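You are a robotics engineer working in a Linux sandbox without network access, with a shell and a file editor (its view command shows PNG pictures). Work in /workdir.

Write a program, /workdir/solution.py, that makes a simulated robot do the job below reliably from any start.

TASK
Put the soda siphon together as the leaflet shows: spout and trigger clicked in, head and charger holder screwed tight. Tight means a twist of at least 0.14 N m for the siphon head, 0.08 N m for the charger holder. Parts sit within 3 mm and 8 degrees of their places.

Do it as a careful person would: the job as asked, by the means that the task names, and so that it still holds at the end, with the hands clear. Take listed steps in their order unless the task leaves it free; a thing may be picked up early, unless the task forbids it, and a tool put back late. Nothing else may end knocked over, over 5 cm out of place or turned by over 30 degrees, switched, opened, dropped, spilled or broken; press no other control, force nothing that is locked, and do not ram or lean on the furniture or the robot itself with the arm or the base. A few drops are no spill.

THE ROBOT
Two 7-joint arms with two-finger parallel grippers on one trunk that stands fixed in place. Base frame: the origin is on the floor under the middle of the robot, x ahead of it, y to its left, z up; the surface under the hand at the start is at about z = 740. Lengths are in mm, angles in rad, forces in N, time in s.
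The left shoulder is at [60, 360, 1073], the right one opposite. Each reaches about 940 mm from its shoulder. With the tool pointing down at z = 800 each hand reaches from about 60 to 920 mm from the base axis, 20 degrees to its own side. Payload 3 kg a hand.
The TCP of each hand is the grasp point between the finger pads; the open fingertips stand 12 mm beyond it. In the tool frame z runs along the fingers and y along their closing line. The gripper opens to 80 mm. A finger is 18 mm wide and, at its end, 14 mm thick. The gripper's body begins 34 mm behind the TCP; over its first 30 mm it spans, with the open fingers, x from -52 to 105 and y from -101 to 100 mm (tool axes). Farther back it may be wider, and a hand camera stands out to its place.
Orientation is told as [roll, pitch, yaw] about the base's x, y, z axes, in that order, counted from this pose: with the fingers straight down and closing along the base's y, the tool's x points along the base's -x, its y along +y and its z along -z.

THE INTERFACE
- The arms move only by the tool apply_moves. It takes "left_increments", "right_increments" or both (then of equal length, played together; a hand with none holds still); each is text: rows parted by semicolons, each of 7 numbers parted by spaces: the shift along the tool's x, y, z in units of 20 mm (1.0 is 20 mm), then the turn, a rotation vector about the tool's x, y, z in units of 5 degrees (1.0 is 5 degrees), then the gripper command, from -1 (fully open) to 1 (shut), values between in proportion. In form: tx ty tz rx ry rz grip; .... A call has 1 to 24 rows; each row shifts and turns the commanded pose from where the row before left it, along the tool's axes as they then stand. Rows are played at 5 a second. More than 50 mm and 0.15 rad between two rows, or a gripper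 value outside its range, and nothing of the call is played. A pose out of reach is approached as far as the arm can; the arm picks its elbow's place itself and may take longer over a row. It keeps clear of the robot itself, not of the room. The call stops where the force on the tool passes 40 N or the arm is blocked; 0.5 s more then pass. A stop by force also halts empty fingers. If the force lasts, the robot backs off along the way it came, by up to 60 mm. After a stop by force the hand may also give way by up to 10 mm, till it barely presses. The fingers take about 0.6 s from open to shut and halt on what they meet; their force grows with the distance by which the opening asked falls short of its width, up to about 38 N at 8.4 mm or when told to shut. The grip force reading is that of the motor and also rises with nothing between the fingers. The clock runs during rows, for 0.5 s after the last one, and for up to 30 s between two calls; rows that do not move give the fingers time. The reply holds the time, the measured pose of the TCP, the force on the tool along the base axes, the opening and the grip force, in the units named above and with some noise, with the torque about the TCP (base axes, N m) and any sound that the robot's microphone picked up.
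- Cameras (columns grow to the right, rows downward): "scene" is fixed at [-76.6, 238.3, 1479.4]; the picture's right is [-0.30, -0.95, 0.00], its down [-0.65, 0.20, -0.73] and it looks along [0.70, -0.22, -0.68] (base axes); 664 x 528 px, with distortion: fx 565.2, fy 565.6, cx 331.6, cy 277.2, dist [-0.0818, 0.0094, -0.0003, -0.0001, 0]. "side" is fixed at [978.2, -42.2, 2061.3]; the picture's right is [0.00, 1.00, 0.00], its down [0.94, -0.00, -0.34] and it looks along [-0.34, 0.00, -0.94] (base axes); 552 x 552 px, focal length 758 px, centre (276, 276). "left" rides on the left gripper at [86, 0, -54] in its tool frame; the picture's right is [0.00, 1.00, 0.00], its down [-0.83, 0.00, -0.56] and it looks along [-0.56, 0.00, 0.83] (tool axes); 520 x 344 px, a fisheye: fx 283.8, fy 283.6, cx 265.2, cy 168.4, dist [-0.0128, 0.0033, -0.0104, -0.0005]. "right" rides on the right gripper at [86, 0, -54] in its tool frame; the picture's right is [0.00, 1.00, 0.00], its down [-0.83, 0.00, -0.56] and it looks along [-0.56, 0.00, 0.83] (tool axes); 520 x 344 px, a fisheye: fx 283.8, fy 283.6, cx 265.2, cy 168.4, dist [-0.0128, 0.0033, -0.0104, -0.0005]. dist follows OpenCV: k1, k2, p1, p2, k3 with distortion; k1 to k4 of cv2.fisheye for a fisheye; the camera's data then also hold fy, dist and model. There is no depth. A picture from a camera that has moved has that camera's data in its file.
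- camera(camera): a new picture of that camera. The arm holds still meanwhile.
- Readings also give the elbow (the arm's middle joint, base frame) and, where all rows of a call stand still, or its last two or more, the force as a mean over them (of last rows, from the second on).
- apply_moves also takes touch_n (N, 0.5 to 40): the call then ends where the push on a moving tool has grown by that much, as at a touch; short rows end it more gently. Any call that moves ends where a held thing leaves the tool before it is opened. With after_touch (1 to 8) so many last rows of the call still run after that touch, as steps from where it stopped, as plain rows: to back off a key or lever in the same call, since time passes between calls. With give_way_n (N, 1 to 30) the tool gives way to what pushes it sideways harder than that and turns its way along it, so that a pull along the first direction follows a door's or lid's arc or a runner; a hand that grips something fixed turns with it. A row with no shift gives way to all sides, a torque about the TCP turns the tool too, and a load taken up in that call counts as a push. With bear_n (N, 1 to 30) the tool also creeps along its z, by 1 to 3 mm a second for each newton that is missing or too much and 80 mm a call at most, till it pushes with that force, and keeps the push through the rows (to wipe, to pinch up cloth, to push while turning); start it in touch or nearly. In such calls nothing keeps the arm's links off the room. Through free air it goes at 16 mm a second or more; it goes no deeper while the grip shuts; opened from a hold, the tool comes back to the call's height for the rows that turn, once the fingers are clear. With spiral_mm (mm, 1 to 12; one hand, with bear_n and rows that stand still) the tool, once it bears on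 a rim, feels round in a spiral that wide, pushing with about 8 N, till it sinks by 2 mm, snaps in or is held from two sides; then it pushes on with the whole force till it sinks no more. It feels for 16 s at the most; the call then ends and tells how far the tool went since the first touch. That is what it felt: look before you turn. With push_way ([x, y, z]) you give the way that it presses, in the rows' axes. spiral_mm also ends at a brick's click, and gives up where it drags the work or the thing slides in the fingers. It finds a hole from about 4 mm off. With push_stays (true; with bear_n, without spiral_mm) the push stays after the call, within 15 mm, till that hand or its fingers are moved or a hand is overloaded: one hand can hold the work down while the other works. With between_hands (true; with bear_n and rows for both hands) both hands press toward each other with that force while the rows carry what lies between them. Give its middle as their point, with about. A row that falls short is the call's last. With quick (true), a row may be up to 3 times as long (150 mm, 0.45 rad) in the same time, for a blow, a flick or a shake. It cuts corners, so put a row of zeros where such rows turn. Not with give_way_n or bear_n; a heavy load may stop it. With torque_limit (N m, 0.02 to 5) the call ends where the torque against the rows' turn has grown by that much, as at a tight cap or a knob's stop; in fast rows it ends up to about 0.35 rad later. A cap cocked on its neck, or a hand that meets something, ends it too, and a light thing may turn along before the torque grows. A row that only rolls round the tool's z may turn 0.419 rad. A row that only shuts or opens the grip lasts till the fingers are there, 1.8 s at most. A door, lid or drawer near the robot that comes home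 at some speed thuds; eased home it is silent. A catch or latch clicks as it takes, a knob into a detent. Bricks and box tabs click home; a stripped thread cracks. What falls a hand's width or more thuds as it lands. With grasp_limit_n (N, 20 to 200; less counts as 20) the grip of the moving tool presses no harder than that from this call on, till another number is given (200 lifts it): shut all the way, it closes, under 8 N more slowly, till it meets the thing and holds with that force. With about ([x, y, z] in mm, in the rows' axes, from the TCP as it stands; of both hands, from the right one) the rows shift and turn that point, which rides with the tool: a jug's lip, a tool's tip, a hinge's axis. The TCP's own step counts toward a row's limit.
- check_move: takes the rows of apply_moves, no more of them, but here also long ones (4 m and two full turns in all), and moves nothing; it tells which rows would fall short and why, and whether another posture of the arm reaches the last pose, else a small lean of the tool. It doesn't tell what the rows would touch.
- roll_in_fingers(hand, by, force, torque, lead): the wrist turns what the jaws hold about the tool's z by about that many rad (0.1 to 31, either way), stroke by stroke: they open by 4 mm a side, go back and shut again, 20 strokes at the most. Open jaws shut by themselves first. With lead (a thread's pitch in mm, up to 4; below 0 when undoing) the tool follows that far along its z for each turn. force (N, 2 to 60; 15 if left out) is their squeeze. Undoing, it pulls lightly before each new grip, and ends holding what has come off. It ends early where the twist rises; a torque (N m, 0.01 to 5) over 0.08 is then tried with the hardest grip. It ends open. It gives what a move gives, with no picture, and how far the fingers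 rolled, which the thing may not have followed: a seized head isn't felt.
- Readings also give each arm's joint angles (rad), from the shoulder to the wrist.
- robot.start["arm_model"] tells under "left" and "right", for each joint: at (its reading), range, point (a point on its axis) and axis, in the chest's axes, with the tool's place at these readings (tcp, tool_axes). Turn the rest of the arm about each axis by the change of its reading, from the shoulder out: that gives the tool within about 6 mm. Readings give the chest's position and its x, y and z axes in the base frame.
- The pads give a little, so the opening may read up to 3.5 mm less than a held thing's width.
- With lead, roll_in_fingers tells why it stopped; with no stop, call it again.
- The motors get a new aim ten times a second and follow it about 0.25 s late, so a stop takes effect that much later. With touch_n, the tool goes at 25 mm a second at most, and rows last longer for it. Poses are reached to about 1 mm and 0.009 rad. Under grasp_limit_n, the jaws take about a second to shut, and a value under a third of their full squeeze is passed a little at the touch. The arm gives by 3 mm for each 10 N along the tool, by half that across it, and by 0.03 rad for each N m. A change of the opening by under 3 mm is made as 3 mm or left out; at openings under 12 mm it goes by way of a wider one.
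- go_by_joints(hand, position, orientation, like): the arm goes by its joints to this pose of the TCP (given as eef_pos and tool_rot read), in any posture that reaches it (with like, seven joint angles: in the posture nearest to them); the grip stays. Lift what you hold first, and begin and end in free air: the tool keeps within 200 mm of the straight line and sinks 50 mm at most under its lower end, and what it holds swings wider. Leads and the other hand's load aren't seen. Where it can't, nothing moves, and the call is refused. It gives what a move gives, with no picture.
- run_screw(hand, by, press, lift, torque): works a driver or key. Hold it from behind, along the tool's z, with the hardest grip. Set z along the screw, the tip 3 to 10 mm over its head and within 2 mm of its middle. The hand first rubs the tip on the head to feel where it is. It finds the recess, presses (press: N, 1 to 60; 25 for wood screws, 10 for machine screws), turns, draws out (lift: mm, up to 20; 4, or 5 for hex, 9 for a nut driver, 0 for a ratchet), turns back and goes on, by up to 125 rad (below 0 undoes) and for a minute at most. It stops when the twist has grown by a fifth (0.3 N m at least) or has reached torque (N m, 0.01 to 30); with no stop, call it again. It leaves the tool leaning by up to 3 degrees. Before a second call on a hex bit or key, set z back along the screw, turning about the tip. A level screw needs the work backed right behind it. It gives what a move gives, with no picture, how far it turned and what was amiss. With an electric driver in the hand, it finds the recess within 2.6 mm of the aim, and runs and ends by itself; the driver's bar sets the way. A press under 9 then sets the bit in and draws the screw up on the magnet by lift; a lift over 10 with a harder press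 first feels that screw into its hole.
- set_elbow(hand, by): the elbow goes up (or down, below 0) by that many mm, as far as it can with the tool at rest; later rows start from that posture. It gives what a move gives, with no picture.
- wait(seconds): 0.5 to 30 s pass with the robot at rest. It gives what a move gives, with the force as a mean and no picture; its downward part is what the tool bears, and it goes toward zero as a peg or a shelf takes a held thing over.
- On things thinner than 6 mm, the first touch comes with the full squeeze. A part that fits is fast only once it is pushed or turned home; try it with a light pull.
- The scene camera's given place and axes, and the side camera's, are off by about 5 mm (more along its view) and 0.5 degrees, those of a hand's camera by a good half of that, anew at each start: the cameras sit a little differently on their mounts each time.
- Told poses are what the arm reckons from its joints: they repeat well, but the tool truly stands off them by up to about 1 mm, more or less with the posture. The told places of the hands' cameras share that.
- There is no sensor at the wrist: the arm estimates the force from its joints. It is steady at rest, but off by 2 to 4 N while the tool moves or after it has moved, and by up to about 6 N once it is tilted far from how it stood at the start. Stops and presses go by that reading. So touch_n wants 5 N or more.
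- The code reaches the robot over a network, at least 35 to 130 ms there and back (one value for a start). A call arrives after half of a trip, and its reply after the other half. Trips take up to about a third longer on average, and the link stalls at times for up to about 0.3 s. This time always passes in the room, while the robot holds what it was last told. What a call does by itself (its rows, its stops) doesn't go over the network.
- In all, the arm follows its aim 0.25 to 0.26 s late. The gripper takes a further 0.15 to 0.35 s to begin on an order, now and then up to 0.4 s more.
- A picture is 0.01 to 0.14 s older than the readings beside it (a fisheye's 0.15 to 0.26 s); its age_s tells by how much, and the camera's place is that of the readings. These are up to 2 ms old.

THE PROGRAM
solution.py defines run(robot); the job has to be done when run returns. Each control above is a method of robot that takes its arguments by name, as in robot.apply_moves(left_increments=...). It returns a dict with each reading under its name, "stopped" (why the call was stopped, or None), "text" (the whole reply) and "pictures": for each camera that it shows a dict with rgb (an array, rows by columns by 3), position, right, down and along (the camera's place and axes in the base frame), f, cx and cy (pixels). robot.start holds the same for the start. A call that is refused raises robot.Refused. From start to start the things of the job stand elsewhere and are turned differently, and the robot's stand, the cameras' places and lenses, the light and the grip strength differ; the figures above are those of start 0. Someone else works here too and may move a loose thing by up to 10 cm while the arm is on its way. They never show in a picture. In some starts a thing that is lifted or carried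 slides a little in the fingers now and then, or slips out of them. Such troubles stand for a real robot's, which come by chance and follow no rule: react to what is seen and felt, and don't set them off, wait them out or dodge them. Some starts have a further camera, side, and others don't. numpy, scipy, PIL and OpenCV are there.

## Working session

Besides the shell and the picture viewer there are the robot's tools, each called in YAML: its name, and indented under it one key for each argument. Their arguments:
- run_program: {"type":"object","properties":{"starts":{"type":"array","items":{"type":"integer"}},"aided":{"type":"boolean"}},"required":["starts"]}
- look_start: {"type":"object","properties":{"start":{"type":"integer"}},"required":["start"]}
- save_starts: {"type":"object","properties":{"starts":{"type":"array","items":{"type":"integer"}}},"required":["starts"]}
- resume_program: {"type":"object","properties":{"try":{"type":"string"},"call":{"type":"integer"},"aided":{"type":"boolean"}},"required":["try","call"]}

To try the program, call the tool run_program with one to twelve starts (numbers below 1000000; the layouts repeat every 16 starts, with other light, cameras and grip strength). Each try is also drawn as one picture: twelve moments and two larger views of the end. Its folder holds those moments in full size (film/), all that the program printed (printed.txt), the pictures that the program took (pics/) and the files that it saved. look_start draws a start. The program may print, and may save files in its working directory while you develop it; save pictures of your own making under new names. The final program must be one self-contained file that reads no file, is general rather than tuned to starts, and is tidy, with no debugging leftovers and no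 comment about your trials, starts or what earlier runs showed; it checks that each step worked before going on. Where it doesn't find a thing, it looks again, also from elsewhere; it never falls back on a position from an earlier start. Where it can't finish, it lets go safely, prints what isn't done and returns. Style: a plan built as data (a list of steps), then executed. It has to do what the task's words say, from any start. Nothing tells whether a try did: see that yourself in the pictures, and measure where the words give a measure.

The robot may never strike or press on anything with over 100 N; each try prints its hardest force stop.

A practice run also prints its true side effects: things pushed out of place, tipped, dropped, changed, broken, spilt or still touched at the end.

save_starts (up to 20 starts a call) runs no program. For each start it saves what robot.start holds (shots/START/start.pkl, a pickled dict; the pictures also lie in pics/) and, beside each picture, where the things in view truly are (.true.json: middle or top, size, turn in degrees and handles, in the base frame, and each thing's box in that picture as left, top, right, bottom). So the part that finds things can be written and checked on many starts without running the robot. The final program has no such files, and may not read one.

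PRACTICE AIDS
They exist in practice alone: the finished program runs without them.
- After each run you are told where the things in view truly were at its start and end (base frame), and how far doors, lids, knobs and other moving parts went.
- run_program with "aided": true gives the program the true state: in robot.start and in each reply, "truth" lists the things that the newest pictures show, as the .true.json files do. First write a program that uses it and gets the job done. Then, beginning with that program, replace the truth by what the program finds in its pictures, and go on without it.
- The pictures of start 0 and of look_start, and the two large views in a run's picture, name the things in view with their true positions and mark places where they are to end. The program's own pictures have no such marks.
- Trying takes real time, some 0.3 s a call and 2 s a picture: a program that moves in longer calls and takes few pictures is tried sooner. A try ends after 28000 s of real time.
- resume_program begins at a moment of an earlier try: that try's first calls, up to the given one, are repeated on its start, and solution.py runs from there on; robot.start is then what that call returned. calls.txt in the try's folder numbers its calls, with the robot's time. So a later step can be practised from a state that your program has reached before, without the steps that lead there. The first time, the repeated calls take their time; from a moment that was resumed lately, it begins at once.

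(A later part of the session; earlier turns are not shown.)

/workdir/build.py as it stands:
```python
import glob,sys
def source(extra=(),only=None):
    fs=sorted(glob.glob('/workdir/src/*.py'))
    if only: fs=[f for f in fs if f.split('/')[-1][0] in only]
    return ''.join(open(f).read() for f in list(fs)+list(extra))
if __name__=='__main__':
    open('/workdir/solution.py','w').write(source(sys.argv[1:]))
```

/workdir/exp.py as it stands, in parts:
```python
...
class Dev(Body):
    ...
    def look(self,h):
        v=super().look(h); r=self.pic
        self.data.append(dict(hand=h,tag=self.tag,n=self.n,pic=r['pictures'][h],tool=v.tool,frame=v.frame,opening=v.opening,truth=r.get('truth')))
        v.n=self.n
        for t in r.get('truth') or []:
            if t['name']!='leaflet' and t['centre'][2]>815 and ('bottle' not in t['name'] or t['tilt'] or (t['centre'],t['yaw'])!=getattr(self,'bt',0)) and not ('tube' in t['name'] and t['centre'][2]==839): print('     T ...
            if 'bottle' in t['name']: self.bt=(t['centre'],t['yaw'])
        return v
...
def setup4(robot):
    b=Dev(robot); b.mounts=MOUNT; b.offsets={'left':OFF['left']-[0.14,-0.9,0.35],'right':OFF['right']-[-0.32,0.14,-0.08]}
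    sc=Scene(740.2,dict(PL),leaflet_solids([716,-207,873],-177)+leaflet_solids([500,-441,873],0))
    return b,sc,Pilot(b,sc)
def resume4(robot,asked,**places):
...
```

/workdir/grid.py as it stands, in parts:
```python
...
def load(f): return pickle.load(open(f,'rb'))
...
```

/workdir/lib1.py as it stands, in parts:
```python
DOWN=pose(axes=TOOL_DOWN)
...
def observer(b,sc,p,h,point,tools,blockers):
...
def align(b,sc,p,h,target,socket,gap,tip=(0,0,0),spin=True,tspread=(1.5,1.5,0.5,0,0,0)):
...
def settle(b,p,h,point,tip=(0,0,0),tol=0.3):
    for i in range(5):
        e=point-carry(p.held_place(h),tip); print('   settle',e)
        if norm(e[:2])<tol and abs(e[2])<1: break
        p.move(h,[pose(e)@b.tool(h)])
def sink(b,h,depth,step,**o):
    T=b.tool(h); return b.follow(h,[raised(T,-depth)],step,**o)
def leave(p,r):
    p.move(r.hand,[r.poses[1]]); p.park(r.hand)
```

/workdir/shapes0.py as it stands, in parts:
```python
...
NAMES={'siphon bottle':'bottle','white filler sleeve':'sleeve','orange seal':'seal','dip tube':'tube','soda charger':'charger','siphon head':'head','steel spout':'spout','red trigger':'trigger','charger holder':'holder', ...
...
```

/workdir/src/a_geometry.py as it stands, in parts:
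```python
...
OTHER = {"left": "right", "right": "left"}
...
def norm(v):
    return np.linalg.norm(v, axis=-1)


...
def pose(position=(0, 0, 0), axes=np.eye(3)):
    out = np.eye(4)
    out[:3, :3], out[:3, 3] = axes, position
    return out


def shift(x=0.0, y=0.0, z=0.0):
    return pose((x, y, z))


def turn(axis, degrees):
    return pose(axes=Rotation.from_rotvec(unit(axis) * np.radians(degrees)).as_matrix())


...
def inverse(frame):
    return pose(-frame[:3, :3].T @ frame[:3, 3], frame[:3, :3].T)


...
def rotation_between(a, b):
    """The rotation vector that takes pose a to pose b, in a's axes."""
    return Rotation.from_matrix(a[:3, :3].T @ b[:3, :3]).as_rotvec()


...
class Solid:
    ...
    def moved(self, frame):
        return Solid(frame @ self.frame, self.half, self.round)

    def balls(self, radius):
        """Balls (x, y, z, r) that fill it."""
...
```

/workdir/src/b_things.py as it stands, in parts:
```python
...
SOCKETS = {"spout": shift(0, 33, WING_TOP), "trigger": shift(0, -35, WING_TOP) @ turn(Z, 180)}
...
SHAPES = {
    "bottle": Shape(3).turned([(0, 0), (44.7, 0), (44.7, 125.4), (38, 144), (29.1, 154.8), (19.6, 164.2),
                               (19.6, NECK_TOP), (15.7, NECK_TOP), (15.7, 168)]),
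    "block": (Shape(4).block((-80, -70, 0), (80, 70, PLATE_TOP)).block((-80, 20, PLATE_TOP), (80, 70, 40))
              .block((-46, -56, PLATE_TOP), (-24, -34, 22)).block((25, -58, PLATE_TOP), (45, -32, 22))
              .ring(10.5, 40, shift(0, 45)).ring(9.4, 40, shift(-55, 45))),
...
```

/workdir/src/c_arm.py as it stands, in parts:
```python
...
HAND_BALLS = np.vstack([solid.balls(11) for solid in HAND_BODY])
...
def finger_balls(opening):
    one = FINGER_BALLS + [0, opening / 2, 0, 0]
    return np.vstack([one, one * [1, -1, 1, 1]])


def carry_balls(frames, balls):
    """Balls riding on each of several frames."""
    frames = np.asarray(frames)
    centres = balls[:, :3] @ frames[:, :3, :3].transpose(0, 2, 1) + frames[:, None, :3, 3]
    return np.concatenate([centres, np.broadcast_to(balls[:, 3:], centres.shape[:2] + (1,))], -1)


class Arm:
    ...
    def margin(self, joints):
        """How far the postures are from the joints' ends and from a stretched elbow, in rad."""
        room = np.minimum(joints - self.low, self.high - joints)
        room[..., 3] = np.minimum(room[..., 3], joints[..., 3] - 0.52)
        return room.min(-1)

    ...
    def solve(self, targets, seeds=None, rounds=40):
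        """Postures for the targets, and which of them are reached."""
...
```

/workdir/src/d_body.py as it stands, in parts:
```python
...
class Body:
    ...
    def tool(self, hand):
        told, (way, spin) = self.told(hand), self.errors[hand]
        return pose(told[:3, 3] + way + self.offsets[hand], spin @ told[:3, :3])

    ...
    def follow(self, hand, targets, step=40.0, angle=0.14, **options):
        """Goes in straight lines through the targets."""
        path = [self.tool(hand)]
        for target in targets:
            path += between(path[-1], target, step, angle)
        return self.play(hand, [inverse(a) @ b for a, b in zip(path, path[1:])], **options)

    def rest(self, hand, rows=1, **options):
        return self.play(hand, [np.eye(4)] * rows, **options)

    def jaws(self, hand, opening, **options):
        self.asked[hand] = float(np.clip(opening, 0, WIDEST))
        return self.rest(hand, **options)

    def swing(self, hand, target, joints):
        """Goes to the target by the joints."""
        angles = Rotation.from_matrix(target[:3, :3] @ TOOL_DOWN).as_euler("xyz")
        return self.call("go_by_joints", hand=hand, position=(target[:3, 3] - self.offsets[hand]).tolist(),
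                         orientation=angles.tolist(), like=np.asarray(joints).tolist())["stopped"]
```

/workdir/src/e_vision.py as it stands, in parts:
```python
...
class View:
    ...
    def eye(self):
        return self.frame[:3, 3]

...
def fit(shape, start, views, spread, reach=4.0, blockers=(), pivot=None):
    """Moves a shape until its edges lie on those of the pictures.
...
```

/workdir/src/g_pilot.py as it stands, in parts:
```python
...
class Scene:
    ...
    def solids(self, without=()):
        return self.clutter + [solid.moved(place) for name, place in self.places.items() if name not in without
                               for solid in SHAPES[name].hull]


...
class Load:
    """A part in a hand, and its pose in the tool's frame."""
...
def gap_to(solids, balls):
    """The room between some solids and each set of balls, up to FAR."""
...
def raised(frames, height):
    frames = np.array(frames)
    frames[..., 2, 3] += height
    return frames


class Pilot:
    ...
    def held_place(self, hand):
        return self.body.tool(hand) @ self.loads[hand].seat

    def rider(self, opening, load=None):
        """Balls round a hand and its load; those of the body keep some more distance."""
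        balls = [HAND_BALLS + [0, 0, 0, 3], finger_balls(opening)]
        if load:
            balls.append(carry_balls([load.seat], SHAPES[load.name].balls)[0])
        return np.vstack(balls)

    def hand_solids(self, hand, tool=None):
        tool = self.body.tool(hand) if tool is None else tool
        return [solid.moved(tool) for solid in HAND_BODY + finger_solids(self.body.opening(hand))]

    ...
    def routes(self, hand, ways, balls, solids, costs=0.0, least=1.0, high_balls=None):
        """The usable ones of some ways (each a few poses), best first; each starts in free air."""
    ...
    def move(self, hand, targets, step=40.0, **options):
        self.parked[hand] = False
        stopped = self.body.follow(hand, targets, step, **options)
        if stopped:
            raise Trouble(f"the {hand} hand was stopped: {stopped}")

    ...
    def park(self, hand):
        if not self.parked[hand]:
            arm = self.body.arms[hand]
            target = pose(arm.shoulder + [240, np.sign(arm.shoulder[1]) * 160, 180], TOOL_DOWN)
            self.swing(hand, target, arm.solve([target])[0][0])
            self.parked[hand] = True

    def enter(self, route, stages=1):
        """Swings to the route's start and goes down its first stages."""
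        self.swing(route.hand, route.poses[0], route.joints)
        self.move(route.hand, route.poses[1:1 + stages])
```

```bash
cd /workdir && cat runs/011_start4/printed.txt | cut -c1-230 | sed 's/ op .*q7/ q7/; s/apply //' | paste - - | head -70
```

```text
   T head [418.0, -44.0, 934.0] -60.0 0 [906.0, 962.0] bottle [416.0, -45.0, 830.0] -46.0 0 rel 346.0	2 239 {'bear_n': 15} l p [416.9 -45.1 936.3] r [ 0.1 -0.2 11.5] F [-2.3, 2.9, 14.8] M [0.1, 0.14, -0.06] q7 1.16  
   T head [418.0, -45.0, 934.0] -76.0 0 [906.0, 962.0] bottle [416.0, -45.0, 830.0] -46.0 0 rel 330.0	4 240 {'bear_n': 15} l p [416.8 -44.9 936.1] r [ 0.  -0.4 -3.5] F [-1.6, 4.4, 13.2] M [-0.24, 0.24, 0.04] q7 0.9  
   T head [418.0, -45.0, 934.0] -91.0 0 [905.0, 962.0] bottle [416.0, -45.0, 830.0] -46.0 0 rel 315.0	6 241 {'bear_n': 15} l p [416.9 -45.1 936. ] r [  0.   -0.6 -18.3] F [-2.6, 4.1, 15.1] M [-0.12, -0.04, 0.05] q7 0.65  
   T head [418.0, -46.0, 933.0] -105.0 0 [905.0, 961.0] bottle [416.0, -45.0, 830.0] -46.0 0 rel 301.0	8 242 {'bear_n': 15} l p [416.9 -45.2 935.9] r [  0.   -0.5 -33.2] F [-0.7, 4.5, 15.8] M [-0.15, 0.11, -0.04] q7 0.4  
   T head [418.0, -46.0, 933.0] -120.0 0 [905.0, 962.0] bottle [416.0, -45.0, 830.0] -46.0 0 rel 286.0	10 244 {'bear_n': 15} l p [416.8 -44.9 935.7] r [  0.   -0.6 -48.5] F [-2.8, 1.7, 14.7] M [0.06, -0.07, 0.0] q7 0.13  
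   T head [418.0, -47.0, 933.0] -135.0 0 [905.0, 961.0] bottle [416.0, -45.0, 830.0] -46.0 0 rel 271.0	12 245 {'bear_n': 15} l p [416.8 -45.  935.5] r [  0.1  -0.6 -63.3] F [-1.9, 2.1, 15.6] M [0.11, 0.09, 0.09] q7 -0.12  
   T head [418.0, -47.0, 933.0] -150.0 0 [905.0, 961.0] bottle [417.0, -45.0, 830.0] -46.0 0 rel 256.0	14 246 {'bear_n': 15} l p [416.7 -44.9 935.4] r [  0.1  -0.5 -78.4] F [-0.1, 2.9, 12.3] M [-0.17, 0.34, 0.03] q7 -0.37  
   T head [417.0, -47.0, 933.0] -165.0 0 [905.0, 961.0] bottle [417.0, -45.0, 830.0] -46.0 0 rel 241.0	16 247 {'bear_n': 15} l p [417.7 -45.9 935.1] r [  0.3  -0.2 -93.1] F [-2.1, 2.6, 15.6] M [0.02, -0.07, 0.07] q7 -0.61  
   T head [418.0, -48.0, 933.0] -180.0 0 [905.0, 961.0] bottle [418.0, -46.0, 830.0] -48.0 0 rel 228.0	18 249 {'bear_n': 15} l p [417.3 -45.9 934.7] r [   0.5   -0.3 -108.2] F [-0.4, -1.1, 15.3] M [0.02, 0.1, 0.06] q7 -0.87  
   T head [417.0, -48.0, 933.0] 165.0 0 [905.0, 961.0] bottle [418.0, -46.0, 830.0] -53.0 0 rel 218.0	20 250 {'bear_n': 15} l p [417.6 -46.2 934. ] r [   0.4   -0.1 -122.9] F [-0.4, 1.4, 16.2] M [-0.13, 0.23, 0.18] q7 -1.11  
   T head [417.0, -48.0, 933.0] 152.0 0 [905.0, 961.0] bottle [418.0, -46.0, 830.0] -64.0 0 rel 216.0	22 251 {'bear_n': 30} l p [418.  -46.7 932.4] r [   0.1   -0.2 -128.5] F [-0.5, 3.6, 27.8] M [0.0, 0.52, 0.58] q7 -1.2  
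   T head [417.0, -48.0, 933.0] 149.0 0 [905.0, 961.0] bottle [418.0, -47.0, 830.0] -67.0 0 rel 216.0	24 252 {'bear_n': 30} l p [417.5 -47.5 932.6] r [   0.1    0.  -134.4] F [-2.4, 3.1, 30.2] M [0.09, 0.38, 0.6] q7 -1.29  
   T head [417.0, -49.0, 933.0] 143.0 0 [905.0, 961.0] bottle [418.0, -48.0, 830.0] -73.0 0 rel 216.0	26 254 {'bear_n': 30} l p [417.4 -47.2 932.6] r [   0.1    0.  -140.5] F [-2.1, 0.0, 27.2] M [-0.01, 0.23, 0.43] q7 -1.39  
   T head [416.0, -49.0, 933.0] 137.0 0 [905.0, 961.0] bottle [418.0, -47.0, 830.0] -79.0 0 rel 216.0	28 255 {'bear_n': 30} l p [417.4 -47.2 932.6] r [   0.1    0.1 -146.6] F [-0.9, 0.6, 30.2] M [0.11, 0.33, 0.39] q7 -1.49  
   T head [416.0, -49.0, 933.0] 131.0 0 [905.0, 961.0] bottle [418.0, -47.0, 830.0] -85.0 0 rel 216.0	
```

```bash
cd /workdir
python3 -c "
from dev import *
exec(open('shapes0.py').read())
for s in range(16):
    st=pickle.load(open(f'shots/{s}/start.pkl','rb'))
    T={}
    for f in glob.glob(f'shots/{s}/pics/*.true.json'):
        for t in json.load(open(f))['things']: T[NAMES.get(t['name'],t['name'])]=t
    out=[]
    for n in ('bottle','sleeve','seal','tube','head','spout','trigger','charger','holder'):
        if n not in T: out.append(n+' ?'); continue
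        c=np.array(T[n]['centre'][:2]); out.append('%s %d/%d'%(n[:4],norm(c-[60,360]),norm(c-[60,-360])))
    print(s,T['bottle']['centre'][:2],' '.join(out),np.round(st['chest position']))
"
```

```text
0 [427.0, -111.0] bott 597/443 slee 848/849 seal 358/510 tube 706/653 head 506/364 spou 607/588 trig 537/593 char 889/779 hold 482/504 [   0.    0. 1073.]
1 [406.0, -205.0] bott 662/379 slee 727/746 seal 475/551 tube 654/618 head 576/538 spou 714/552 trig 786/604 char 766/658 hold 519/443 [   0.    0. 1073.]
2 [449.0, -78.0] bott 585/480 slee 583/677 seal 690/563 tube 712/739 head 624/611 spou 910/860 trig 653/775 char 702/652 hold 516/590 [  -0.    0. 1073.]
3 [502.0, -147.0] bott 672/490 slee 807/586 seal 893/847 tube 706/612 head 575/381 spou 634/645 trig 770/602 char 835/656 hold 464/381 [   0.   -0. 1073.]
4 [413.0, -42.0] bott 534/475 slee 529/641 seal 392/473 tube 637/676 head 434/574 spou 558/710 trig 716/674 char 796/887 hold 307/516 [   0.   -0. 1073.]
5 [514.0, -101.0] bott 647/522 slee 889/809 seal 803/601 tube 743/623 head 616/394 spou 783/810 trig 540/529 char 855/694 hold 508/336 [  -0.   -0. 1073.]
6 [375.0, 58.0] bott 436/523 slee 712/668 seal 563/522 tube 723/747 head 621/609 spou 880/793 trig 757/644 char 611/749 hold 610/691 [  -0.   -0. 1073.]
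7 [574.0, -195.0] bott 756/539 slee 856/642 seal 737/413 tube 806/659 head 706/290 spou 989/850 trig 656/581 char 680/655 hold 543/410 [  -0.   -0. 1073.]
8 [297.0, -63.0] bott 484/379 slee 842/798 seal 576/533 tube 681/589 head 486/511 spou 796/834 trig 780/610 char 833/888 hold 640/462 [  -0.    0. 1073.]
9 [337.0, -31.0] bott 479/430 slee 620/715 seal 595/531 tube 695/694 head 553/581 spou 527/646 trig 728/794 char 774/711 hold 375/542 [   0.    0. 1073.]
10 [504.0, -292.0] bott 788/449 slee 694/588 seal 853/600 tube 855/734 head 638/465 spou 821/660 trig 853/782 char 963/770 hold 728/532 [  -0.   -0. 1073.]
11 [449.0, -24.0] bott 546/514 slee 840/822 seal 452/434 tube 678/678 head 440/580 spou 828/873 trig 802/713 char 708/615 hold 527/654 [  -0.    0. 1073.]
12 [636.0, 0.0] bott 679/679 slee 678/599 seal 732/767 tube 656/796 head 564/657 spou 558/756 trig 774/875 char 797/813 hold 647/498 [   0.    0. 1073.]
13 [583.0, -45.0] bott 661/610 slee 940/854 seal 871/760 tube 747/697 head 470/491 spou 858/902 trig 625/437 char 594/507 hold 608/663 [  -0.    0. 1073.]
14 [510.0, 324.0] bott 451/818 slee 420/673 seal 589/964 tube 517/965 head 384/878 spou 668/1167 trig 479/983 char 639/1018 hold 236/648 [  -0.   -0. 1073.]
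15 [458.0, -22.0] bott 551/522 slee 913/832 seal 733/631 tube 758/754 head 425/476 spou 600/729 trig 668/691 char 807/697 hold 519/646 [  -0.    0. 1073.]
```

```bash
cd /workdir && cat > lib2.py <<'E'
def tenon_grips(place,tilts=(0,12,25),depths=(6,5,4,3,2,1,0)):
    s=-np.sign(place[2,0]); base=pose(axes=np.column_stack([-Z,np.cross(s*X,-Z),s*X])); G=[];C=[]
    for t in tilts:
        for d in depths:
            G.append(shift(s*d,0,-1)@base@turn(Y,-t)@shift(9,0,-12)); C.append((6-d-9*np.sin(np.radians(t)))*1.0+abs(t-25)*0.1)
    return G,np.array(C)
def meet(b,sc,p,g,grips,H=(470,0,1190)):
    r=OTHER[g]; seat=p.loads[g].seat; side=1 if g=='left' else -1
    P=pose(H)@np.array([pose(axes=R) for R in Rotation.random(3000,random_state=1).as_matrix()])
    best=None
    for gr in grips:
        G=P@inverse(seat); R=P@gr
        k=np.flatnonzero((G[:,1,2]*side<-0.45)&(R[:,1,2]*side>0.45)&(G[:,2,2]<0)&(R[:,2,2]<0))
        Jg,og=b.arms[g].solve(G[k]); Jr,orr=b.arms[r].solve(R[k]@shift(z=-65)); Jr2,o2=b.arms[r].solve(R[k],Jr)
        m=np.where(og&orr&o2,np.minimum(np.minimum(b.arms[g].margin(Jg),b.arms[r].margin(Jr)),b.arms[r].margin(Jr2)),-9)
        m=np.minimum(m,0.5)-0.3*np.abs(G[k,2,2]-R[k,2,2])-0.2*(abs(G[k,0,2])+abs(R[k,0,2]))
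        i=m.argmax()
        if best is None or m[i]>best[0]: best=(m[i],G[k[i]],Jg[i],R[k[i]],gr)
    m,G,Jg,R,gr=best; print('meet',m,G[:3,2],R[:3,2],'gap',gap_to(p.hand_solids(g,G),carry_balls([R],np.vstack([HAND_BALLS,finger_balls(26)]))))
    p.swing(g,G,Jg); far=R@shift(z=-130); p.swing(r,far,b.arms[r].solve([far])[0][0]); p.move(r,[R@shift(z=-60)])
    return gr
def take(b,sc,p,g,gr,op=26):
    r=OTHER[g]; L=p.loads[g]; b.tag=L.name+' meet'; vs=[b.look(g),b.look(r)]; T=b.tool(g)
    f=fit(SHAPES[L.name],T@L.seat,vs,(2,1,2,2,5,2),4,p.hand_solids(g),pivot=T); b.data[-1]['fits']=b.data[-2]['fits']=[(L.name,f.place)]
    d=inverse(T)@f.place@inverse(L.seat); print('held',round(f.score,2),round(f.seen),d[:3,3],np.degrees(rotation_between(np.eye(4),d)))
    R=f.place@gr; b.asked[r]=op; p.move(r,[R@shift(z=-20)],15); p.move(r,[R],8); print('miss',(inverse(R)@b.tool(r))[:3,3])
    seat=inverse(b.tool(r))@f.place; b.jaws(r,0); b.jaws(g,20); p.loads[r]=Load(L.name,inverse(gr)); p.loads[g]=None
    p.move(g,[b.tool(g)@shift(z=-100)],25)
def plug(b,sc,p,g,n,spiral):
    G,C=tenon_grips(sc.places[n]); p.park(OTHER[g]); b.tag=n+' pick'
    T=np.array([sc.places[n]@x for x in G]); R=p.routes(g,np.stack([T@shift(z=-65),T],1),p.rider(18),sc.solids([n]),C); print([(r.index,round(r.merit,1)) for r in R])
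    r=R[0]; b.asked[g]=80; p.enter(r); v=b.look(g); f=fit(SHAPES[n],sc.places[n],[v],(3,3,0.3,1,1,3),5); print('fit',n,round(f.score,2),(f.place-sc.places[n])[:3,3])
    T=f.place@G[r.index]; b.jaws(g,18); p.move(g,[T@shift(z=-15)]); p.move(g,[T],5); print('miss',(inverse(T)@b.tool(g))[:3,3]); b.jaws(g,0); p.loads[g]=Load(n,inverse(G[r.index])); del sc.places[n]; p.move(g,[raised(T,40)],15)
    gr=meet(b,sc,p,g,[shift(z=15)@turn(Z,a)@DOWN for a in (90,-90)]); take(b,sc,p,g,gr); h=OTHER[g]; p.park(g)
    goal=sc.places['head']@SOCKETS[n]; T=goal@inverse(p.loads[h].seat)
    R=p.routes(h,[[raised(T,20),T]],p.rider(24),sc.solids(['head','tube']),high_balls=p.rider(24,p.loads[h])); p.enter(R[0])
    ob=observer(b,sc,p,h,goal[:3,3]+5*Z,R[0].poses[1:],[])
    goal=align(b,sc,p,h,'head',SOCKETS[n],20,spin=False,tspread=(1.5,1.5,0.5,0,0,3))
    settle(b,p,h,goal[:3,3]+14*Z,tol=0.4); b.tag=n+' in'
    st=sink(b,h,15,1.5,touch_n=6); b.look(g); print('depth',(p.held_place(h)-goal)[:3,3])
    if spiral: b.rest(h,3,bear_n=20,spiral_mm=3)
    else:
        for f in (4,8,12,16,22,28): b.rest(h,5,bear_n=f); print('depth',(p.held_place(h)-goal)[:3,3])
    b.look(g); print('depth',(p.held_place(h)-goal)[:3,3])
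    b.follow(h,[raised(b.tool(h),12)],1,touch_n=25 if spiral else 30); print('depth',(p.held_place(h)-goal)[:3,3]); b.rest(h,3)
    b.jaws(h,26); p.loads[h]=None; sink(b,h,-50,40); b.jaws(h,80); b.look(g); b.look(h); sc.places[n]=goal; leave(p,ob); p.park(h)
E
cat > e2.py <<'E'
def run(robot):
    B=pose((418,-47,740))
    b,sc,p=resume4(robot,{'left':0},bottle=B,head=B@shift(z=165)@turn(Z,-49)); h='left'; o='right'
    for n in ('sleeve','seal','tube'): del sc.places[n]
    try:
        b.jaws(h,80); sink(b,h,-80,40); vs=[b.look(h),b.look(o)]
        f=fit(SHAPES['head'],sc.places['head'],vs,(2,2,1,0,0,4),5,pivot=sc.places['head']); print(f.score,f.place); sc.places['head']=f.place
        plug(b,sc,p,'left','spout',False)
        plug(b,sc,p,'right','trigger',True)
    finally:
        pickle.dump(b.data,open('data.pkl','wb'))
E
python3 build.py s4.py exp.py lib1.py lib2.py e2.py; tail -2 runs/011_start4/calls.txt; python3 -c "
from dev import *
for f in ('s4','exp','lib1','lib2'): exec(open(f+'.py').read())
class R: start=pickle.load(open('shots/4/start.pkl','rb'))
b,sc,p=setup4(R)
p.swing=p.move=lambda *a:None
for g,n in (('left','spout'),('right','trigger')):
    G,C=tenon_grips(sc.places[n]); T=np.array([sc.places[n]@x for x in G]); print(T[0],T[14])
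    Rr=p.routes(g,np.stack([T@shift(z=-65),T],1),p.rider(18),sc.solids([n]),C); print([(r.index,round(r.merit,1)) for r in Rr])
    b.readings[g+'_opening']=8
    for k in (0,9,17):
        p.loads[g]=Load(n,inverse(G[k])); t=time.time(); meet(b,sc,p,g,[shift(z=15)@turn(Z,a)@DOWN for a in (90,-90)]); print(time.time()-t)
"
```

```text
218 254.8 s apply_moves
219 254.9 s camera
[[ -0.99   0.12  -0.02 556.78]
 [  0.12   0.99  -0.07 117.89]
 [  0.01  -0.07  -1.   754.53]
 [  0.     0.     0.     1.  ]] [[ -0.91   0.12   0.4  552.48]
 [  0.08   0.99  -0.12 118.05]
 [ -0.41  -0.07  -0.91 749.66]
 [  0.     0.     0.     1.  ]]
[]
meet 0.41009536598491114 [-0.04 -0.82 -0.57] [-0.04  0.58 -0.82] gap [4.02]
0.19333982467651367
meet 0.4342363410086343 [ 0.04 -0.7  -0.71] [ 0.03  0.84 -0.54] gap [7.91]
0.2248232364654541
meet 0.48424663434360316 [ 0.03 -0.85 -0.53] [ 0.03  0.84 -0.54] gap [11.21]
0.2576334476470947
[[  0.67   0.74  -0.05 679.08]
 [  0.74  -0.67  -0.07 -41.17]
 [ -0.09   0.01  -1.   752.82]
 [  0.     0.     0.     1.  ]] [[  0.59   0.74  -0.33 681.65]
 [  0.64  -0.67  -0.38 -38.41]
 [ -0.5    0.01  -0.86 747.53]
 [  0.     0.     0.     1.  ]]
[]
meet 0.41126599807226955 [ 0.19  0.76 -0.62] [ 0.03 -0.64 -0.77] gap [4.02]
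0.18288397789001465
meet 0.4235529910252997 [-0.    0.81 -0.58] [-0.31 -0.71 -0.63] gap [7.91]
0.21720504760742188
meet 0.4581970189917949 [-0.    0.81 -0.59] [ 0.04 -0.88 -0.48] gap [11.21]
0.23885130882263184
```

```bash
cd /workdir && python3 -c "
from dev import *
for f in ('s4','exp','lib1','lib2'): exec(open(f+'.py').read())
class R: start=pickle.load(open('shots/4/start.pkl','rb'))
b,sc,p=setup4(R)
for g,n in (('left','spout'),('right','trigger')):
    G,C=tenon_grips(sc.places[n],(0,25),(6,4,-2)); T=np.array([sc.places[n]@x for x in G])
    J,ok=b.arms[g].solve(T); print(ok,b.arms[g].margin(J))
    B=carry_balls(T,p.rider(18)); print((B[...,2]-B[...,3]).min(1))
    for m in sc.places:
        if m!=n: print(m,gap_to([s.moved(sc.places[m]) for s in SHAPES[m].hull],B),gap_to([s.moved(sc.places[m]) for s in SHAPES[m].hull],b.arms[g].balls(J)))
    print(gap_to(sc.clutter,B),gap_to(sc.clutter,b.arms[g].balls(J)))
"
```

```text
[ True  True  True  True  True  True] [0.87 0.86 0.86 0.27 0.27 0.28]
[740.97 742.96 748.94 734.35 736.34 742.33]
bottle [40. 40. 40. 40. 40. 40.] [40. 40. 40. 40. 40. 40.]
sleeve [ -2.49  -2.38  -0.22 -19.69 -19.73 -17.11] [40. 40. 40. 40. 40. 40.]
seal [40. 40. 40. 40. 40. 40.] [40. 40. 40. 40. 40. 40.]
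tube [31.67 31.66 31.62 40.   40.   40.  ] [12.3  11.63 10.15 40.   40.   40.  ]
charger [40. 40. 40. 40. 40. 40.] [40. 40. 40. 40. 40. 40.]
head [35.93 37.38 40.   -0.28 -0.1   1.9 ] [40. 40. 40. 40. 40. 40.]
trigger [40. 40. 40. 40. 40. 40.] [40. 40. 40. 40. 40. 40.]
holder [40. 40. 40. 40. 40. 40.] [40. 40. 40. 40. 40. 40.]
block [19.93 20.25 20.42 21.18 21.14 21.12] [40. 40. 40. 40. 40. 40.]
[40. 40. 40. 40. 40. 40.] [40. 40. 40. 40. 40. 40.]
[ True  True  True False False False] [ 0.27  0.27  0.27 -0.02 -0.02 -0.02]
[740.09 742.08 748.06 733.37 735.36 741.34]
bottle [40. 40. 40. 40. 40. 40.] [40.   40.   40.   39.01 40.   40.  ]
sleeve [40. 40. 40. 40. 40. 40.] [40. 40. 40. 40. 40. 40.]
seal [40. 40. 40. 40. 40. 40.] [40. 40. 40. 40. 40. 40.]
tube [-8.17 -8.18 -8.2  -5.34 -5.24 -4.94] [ 11.55  12.54  15.8  -38.74 -39.   -37.61]
charger [40. 40. 40. 40. 40. 40.] [40. 40. 40. 40. 40. 40.]
head [40. 40. 40. 40. 40. 40.] [40. 40. 40. 40. 40. 40.]
spout [40. 40. 40. 40. 40. 40.] [40. 40. 40. 40. 40. 40.]
holder [40. 40. 40. 40. 40. 40.] [40. 40. 40. 40. 40. 40.]
block [  2.63   4.62  10.59 -14.61 -14.51 -14.21] [ 40.    40.    40.   -16.17 -13.66  -6.28]
[14.16 15.26 18.56 25.58 26.68 29.99] [37.56 38.68 40.   34.02 34.26 35.03]
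```

```bash
cd /workdir && python3 - <<'E'
s=open('lib2.py').read()
s=s.replace("G.append(shift(s*d,0,-1)@base@turn(Y,-t)@shift(9,0,-12)); C.append((6-d-9*np.sin(np.radians(t)))*1.0+abs(t-25)*0.1)","G.append(shift(s*(d-18*np.sin(np.radians(t))),0,-1)@base@turn(Y,-t)@shift(9,0,-12)); C.append((6-d)*1.0+abs(t-12)*0.1)").replace("depths=(6,5,4,3,2,1,0)","depths=(6,5,4,3)")
open('lib2.py','w').write(s)
E
python3 build.py s4.py exp.py lib1.py lib2.py e2.py;  python3 -c "
from dev import *
for f in ('s4','exp','lib1','lib2'): exec(open(f+'.py').read())
class R: start=pickle.load(open('shots/4/start.pkl','rb'))
b,sc,p=setup4(R)
for n in ('sleeve','seal','tube','head'): del sc.places[n]
for g,n in (('left','spout'),('right','trigger')):
    G,C=tenon_grips(sc.places[n]); T=np.array([sc.places[n]@x for x in G])
    Rr=p.routes(g,np.stack([T@shift(z=-65),T],1),p.rider(18),sc.solids([n]),C); print([(r.index,round(r.merit,1)) for r in Rr])
"
```

```text
[(np.int64(4), np.float64(3.6)), (np.int64(5), np.float64(2.6)), (np.int64(0), np.float64(2.4)), (np.int64(8), np.float64(1.6)), (np.int64(6), np.float64(1.6)), (np.int64(1), np.float64(1.4)), (np.int64(9), np.float64(0.6)), (np.int64(7), np.float64(0.6)), (np.int64(2), np.float64(0.4)), (np.int64(10), np.float64(-0.4)), (np.int64(3), np.float64(-0.6)), (np.int64(11), np.float64(-1.4))]
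[(np.int64(1), np.float64(-2.7)), (np.int64(2), np.float64(-3.2)), (np.int64(3), np.float64(-3.8))]
```

resume_program:
  try: "011_start4"
  call: 218
  aided: true

```text
start 4: the program ran to its end; ended at 431 s after 122 calls; force stops 0; side effects: none; picture: runs/012_start4/film.png
truly, at the start (base frame, mm): siphon bottle middle [413.0, -42.0, 830.0], turned -35.0 degrees; white filler sleeve middle [516.0, 91.0, 771.0], turned 86.0 degrees; orange seal middle [299.0, 49.0, 744.0], turned 80.0 degrees; dip tube middle [609.0, 35.0, 839.0], turned 178.0 degrees; soda charger middle [815.0, 106.0, 772.0], turned 34.0 degrees; siphon head middle [406.0, 98.0, 768.0], turned 180.0 degrees; steel spout middle [571.0, 134.0, 746.0], turned 84.0 degrees; red trigger middle [654.0, -41.0, 747.0], turned 61.0 degrees; charger holder middle [252.0, 120.0, 755.0], turned 22.0 degrees; leaflet middle [716.0, -207.0, 873.0], turned -177.0 degrees; leaflet middle [500.0, -441.0, 873.0], turned 0.0 degrees; drying block middle [666.0, 78.0, 760.0], turned 178.0 degrees
truly, at the end (base frame, mm): siphon bottle middle [417.0, -48.0, 830.0], turned -85.0 degrees; soda charger middle [815.0, 106.0, 772.0], turned 34.0 degrees; siphon head middle [416.0, -49.0, 933.0], turned 131.0 degrees; steel spout middle [457.0, -14.0, 950.0], turned 131.0 degrees; red trigger middle [375.0, -83.0, 954.0], turned 131.0 degrees; charger holder middle [252.0, 120.0, 755.0], turned 22.0 degrees
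rce on the tool changed by as much as was asked; the 
     T siphon head [416.0, -48.0, 933.0] 131.0 0 [905.0, 961.0]
     T steel spout [457.0, -13.0, 950.0] 130.0 0 [935.0, 965.0]
     T red trigger [376.0, -82.0, 956.0] 131.0 2 [936.0, 975.0]
depth [-0.14 -0.31  2.45]
106 412 apply {'bear_n': 20, 'spiral_mm': 3} l p [388.7 -72.  962. ] r [  -0.1   -0.5 -140.2] F [-2.6, -0.9, 7.7] M [-0.03, 0.1, -0.01] op 15.4 23.4 q7 -1.49  
     | the left tool went since the first touch: [-0.8, -1.9, -1.6]
     T siphon bottle [417.0, -48.0, 830.0] -85.0 0 [740.0, 920.0]
     T siphon head [416.0, -49.0, 933.0] 131.0 0 [905.0, 961.0]
     T steel spout [457.0, -14.0, 950.0] 131.0 0 [935.0, 965.0]
     T red trigger [375.0, -84.0, 954.0] 130.0 5 [932.0, 975.0]
depth [-1.15 -2.59  0.55]
109 416 apply {'touch_n': 25} l p [389.1 -70.7 970.4] r [  -0.2   -0.1 -139.1] F [-1.6, 0.8, -1.0] M [-0.31, -0.24, -0.1] op 15.4 24.1 q7 -1.48  
depth [-0.82 -1.2   8.95]
110 417 apply  l p [389.1 -70.7 970.2] r [  -0.2   -0.1 -139.1] F [-1.6, 0.7, -0.6] M [-0.31, -0.23, -0.1] op 15.4 24.2 q7 -1.48  
111 418 apply  l p [389.1 -70.7 970.2] r [  -0.2   -0.1 -139.1] F [-0.7, 1.3, -1.0] M [-0.26, -0.22, -0.1] op 26.2 0.0 q7 -1.48  
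112 419 apply  l p [ 388.7  -70.9 1019.7] r [  -0.2   -0.1 -139.1] F [0.3, 1.8, -1.0] M [-0.23, 0.11, -0.15] op 26.2 0.1 q7 -1.5  
113 420 apply  l p [ 388.4  -70.5 1020.3] r [  -0.2   -0.1 -139.1] F [0.3, 2.6, -2.0] M [-0.37, 0.1, -0.14] op 80.0 0.1 q7 -1.5  
     T siphon head [416.0, -49.0, 933.0] 131.0 0 [905.0, 961.0]
     T steel spout [457.0, -14.0, 950.0] 131.0 0 [935.0, 965.0]
     T red trigger [375.0, -83.0, 954.0] 131.0 6 [933.0, 976.0]
     T siphon head [416.0, -49.0, 933.0] 131.0 0 [905.0, 961.0]
     T steel spout [457.0, -14.0, 950.0] 131.0 0 [935.0, 965.0]
     T red trigger [375.0, -83.0, 954.0] 131.0 6 [933.0, 976.0]
118 424 apply  r p [ 540.6 -218.9 1068.4] r [ -0.4 -30.8 135.1] F [-0.7, 4.1, 3.1] M [-0.68, -0.13, 0.16] op 20.3 0.2 q7 -2.36  
119 424 apply  r p [ 540.4 -220.  1088.7] r [ -0.3 -30.7 135. ] F [1.7, 1.6, 1.8] M [-0.43, 0.06, 0.2] op 20.3 0.1 q7 -2.34  
120 427 go_by  r p [ 299.2 -519.4 1253.3] r [ 0.  -0.1 -0.2] F [0.9, 0.3, 1.3] M [0.01, 0.11, -0.1] op 20.3 0.1 q7 -0.57  
121 428 apply  l p [ 388.4  -70.6 1086.7] r [  -0.2   -0.1 -139.1] F [-0.3, 1.5, -2.3] M [-0.22, 0.02, -0.08] op 80.0 0.0 q7 -1.52  
122 431 go_by  l p [ 299.4  518.8 1253.1] r [ 0.2 -0.2 -0.2] F [-1.9, 1.0, -0.7] M [-0.1, -0.16, -0.03] op 80.0 0.1 q7 -0.57
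```

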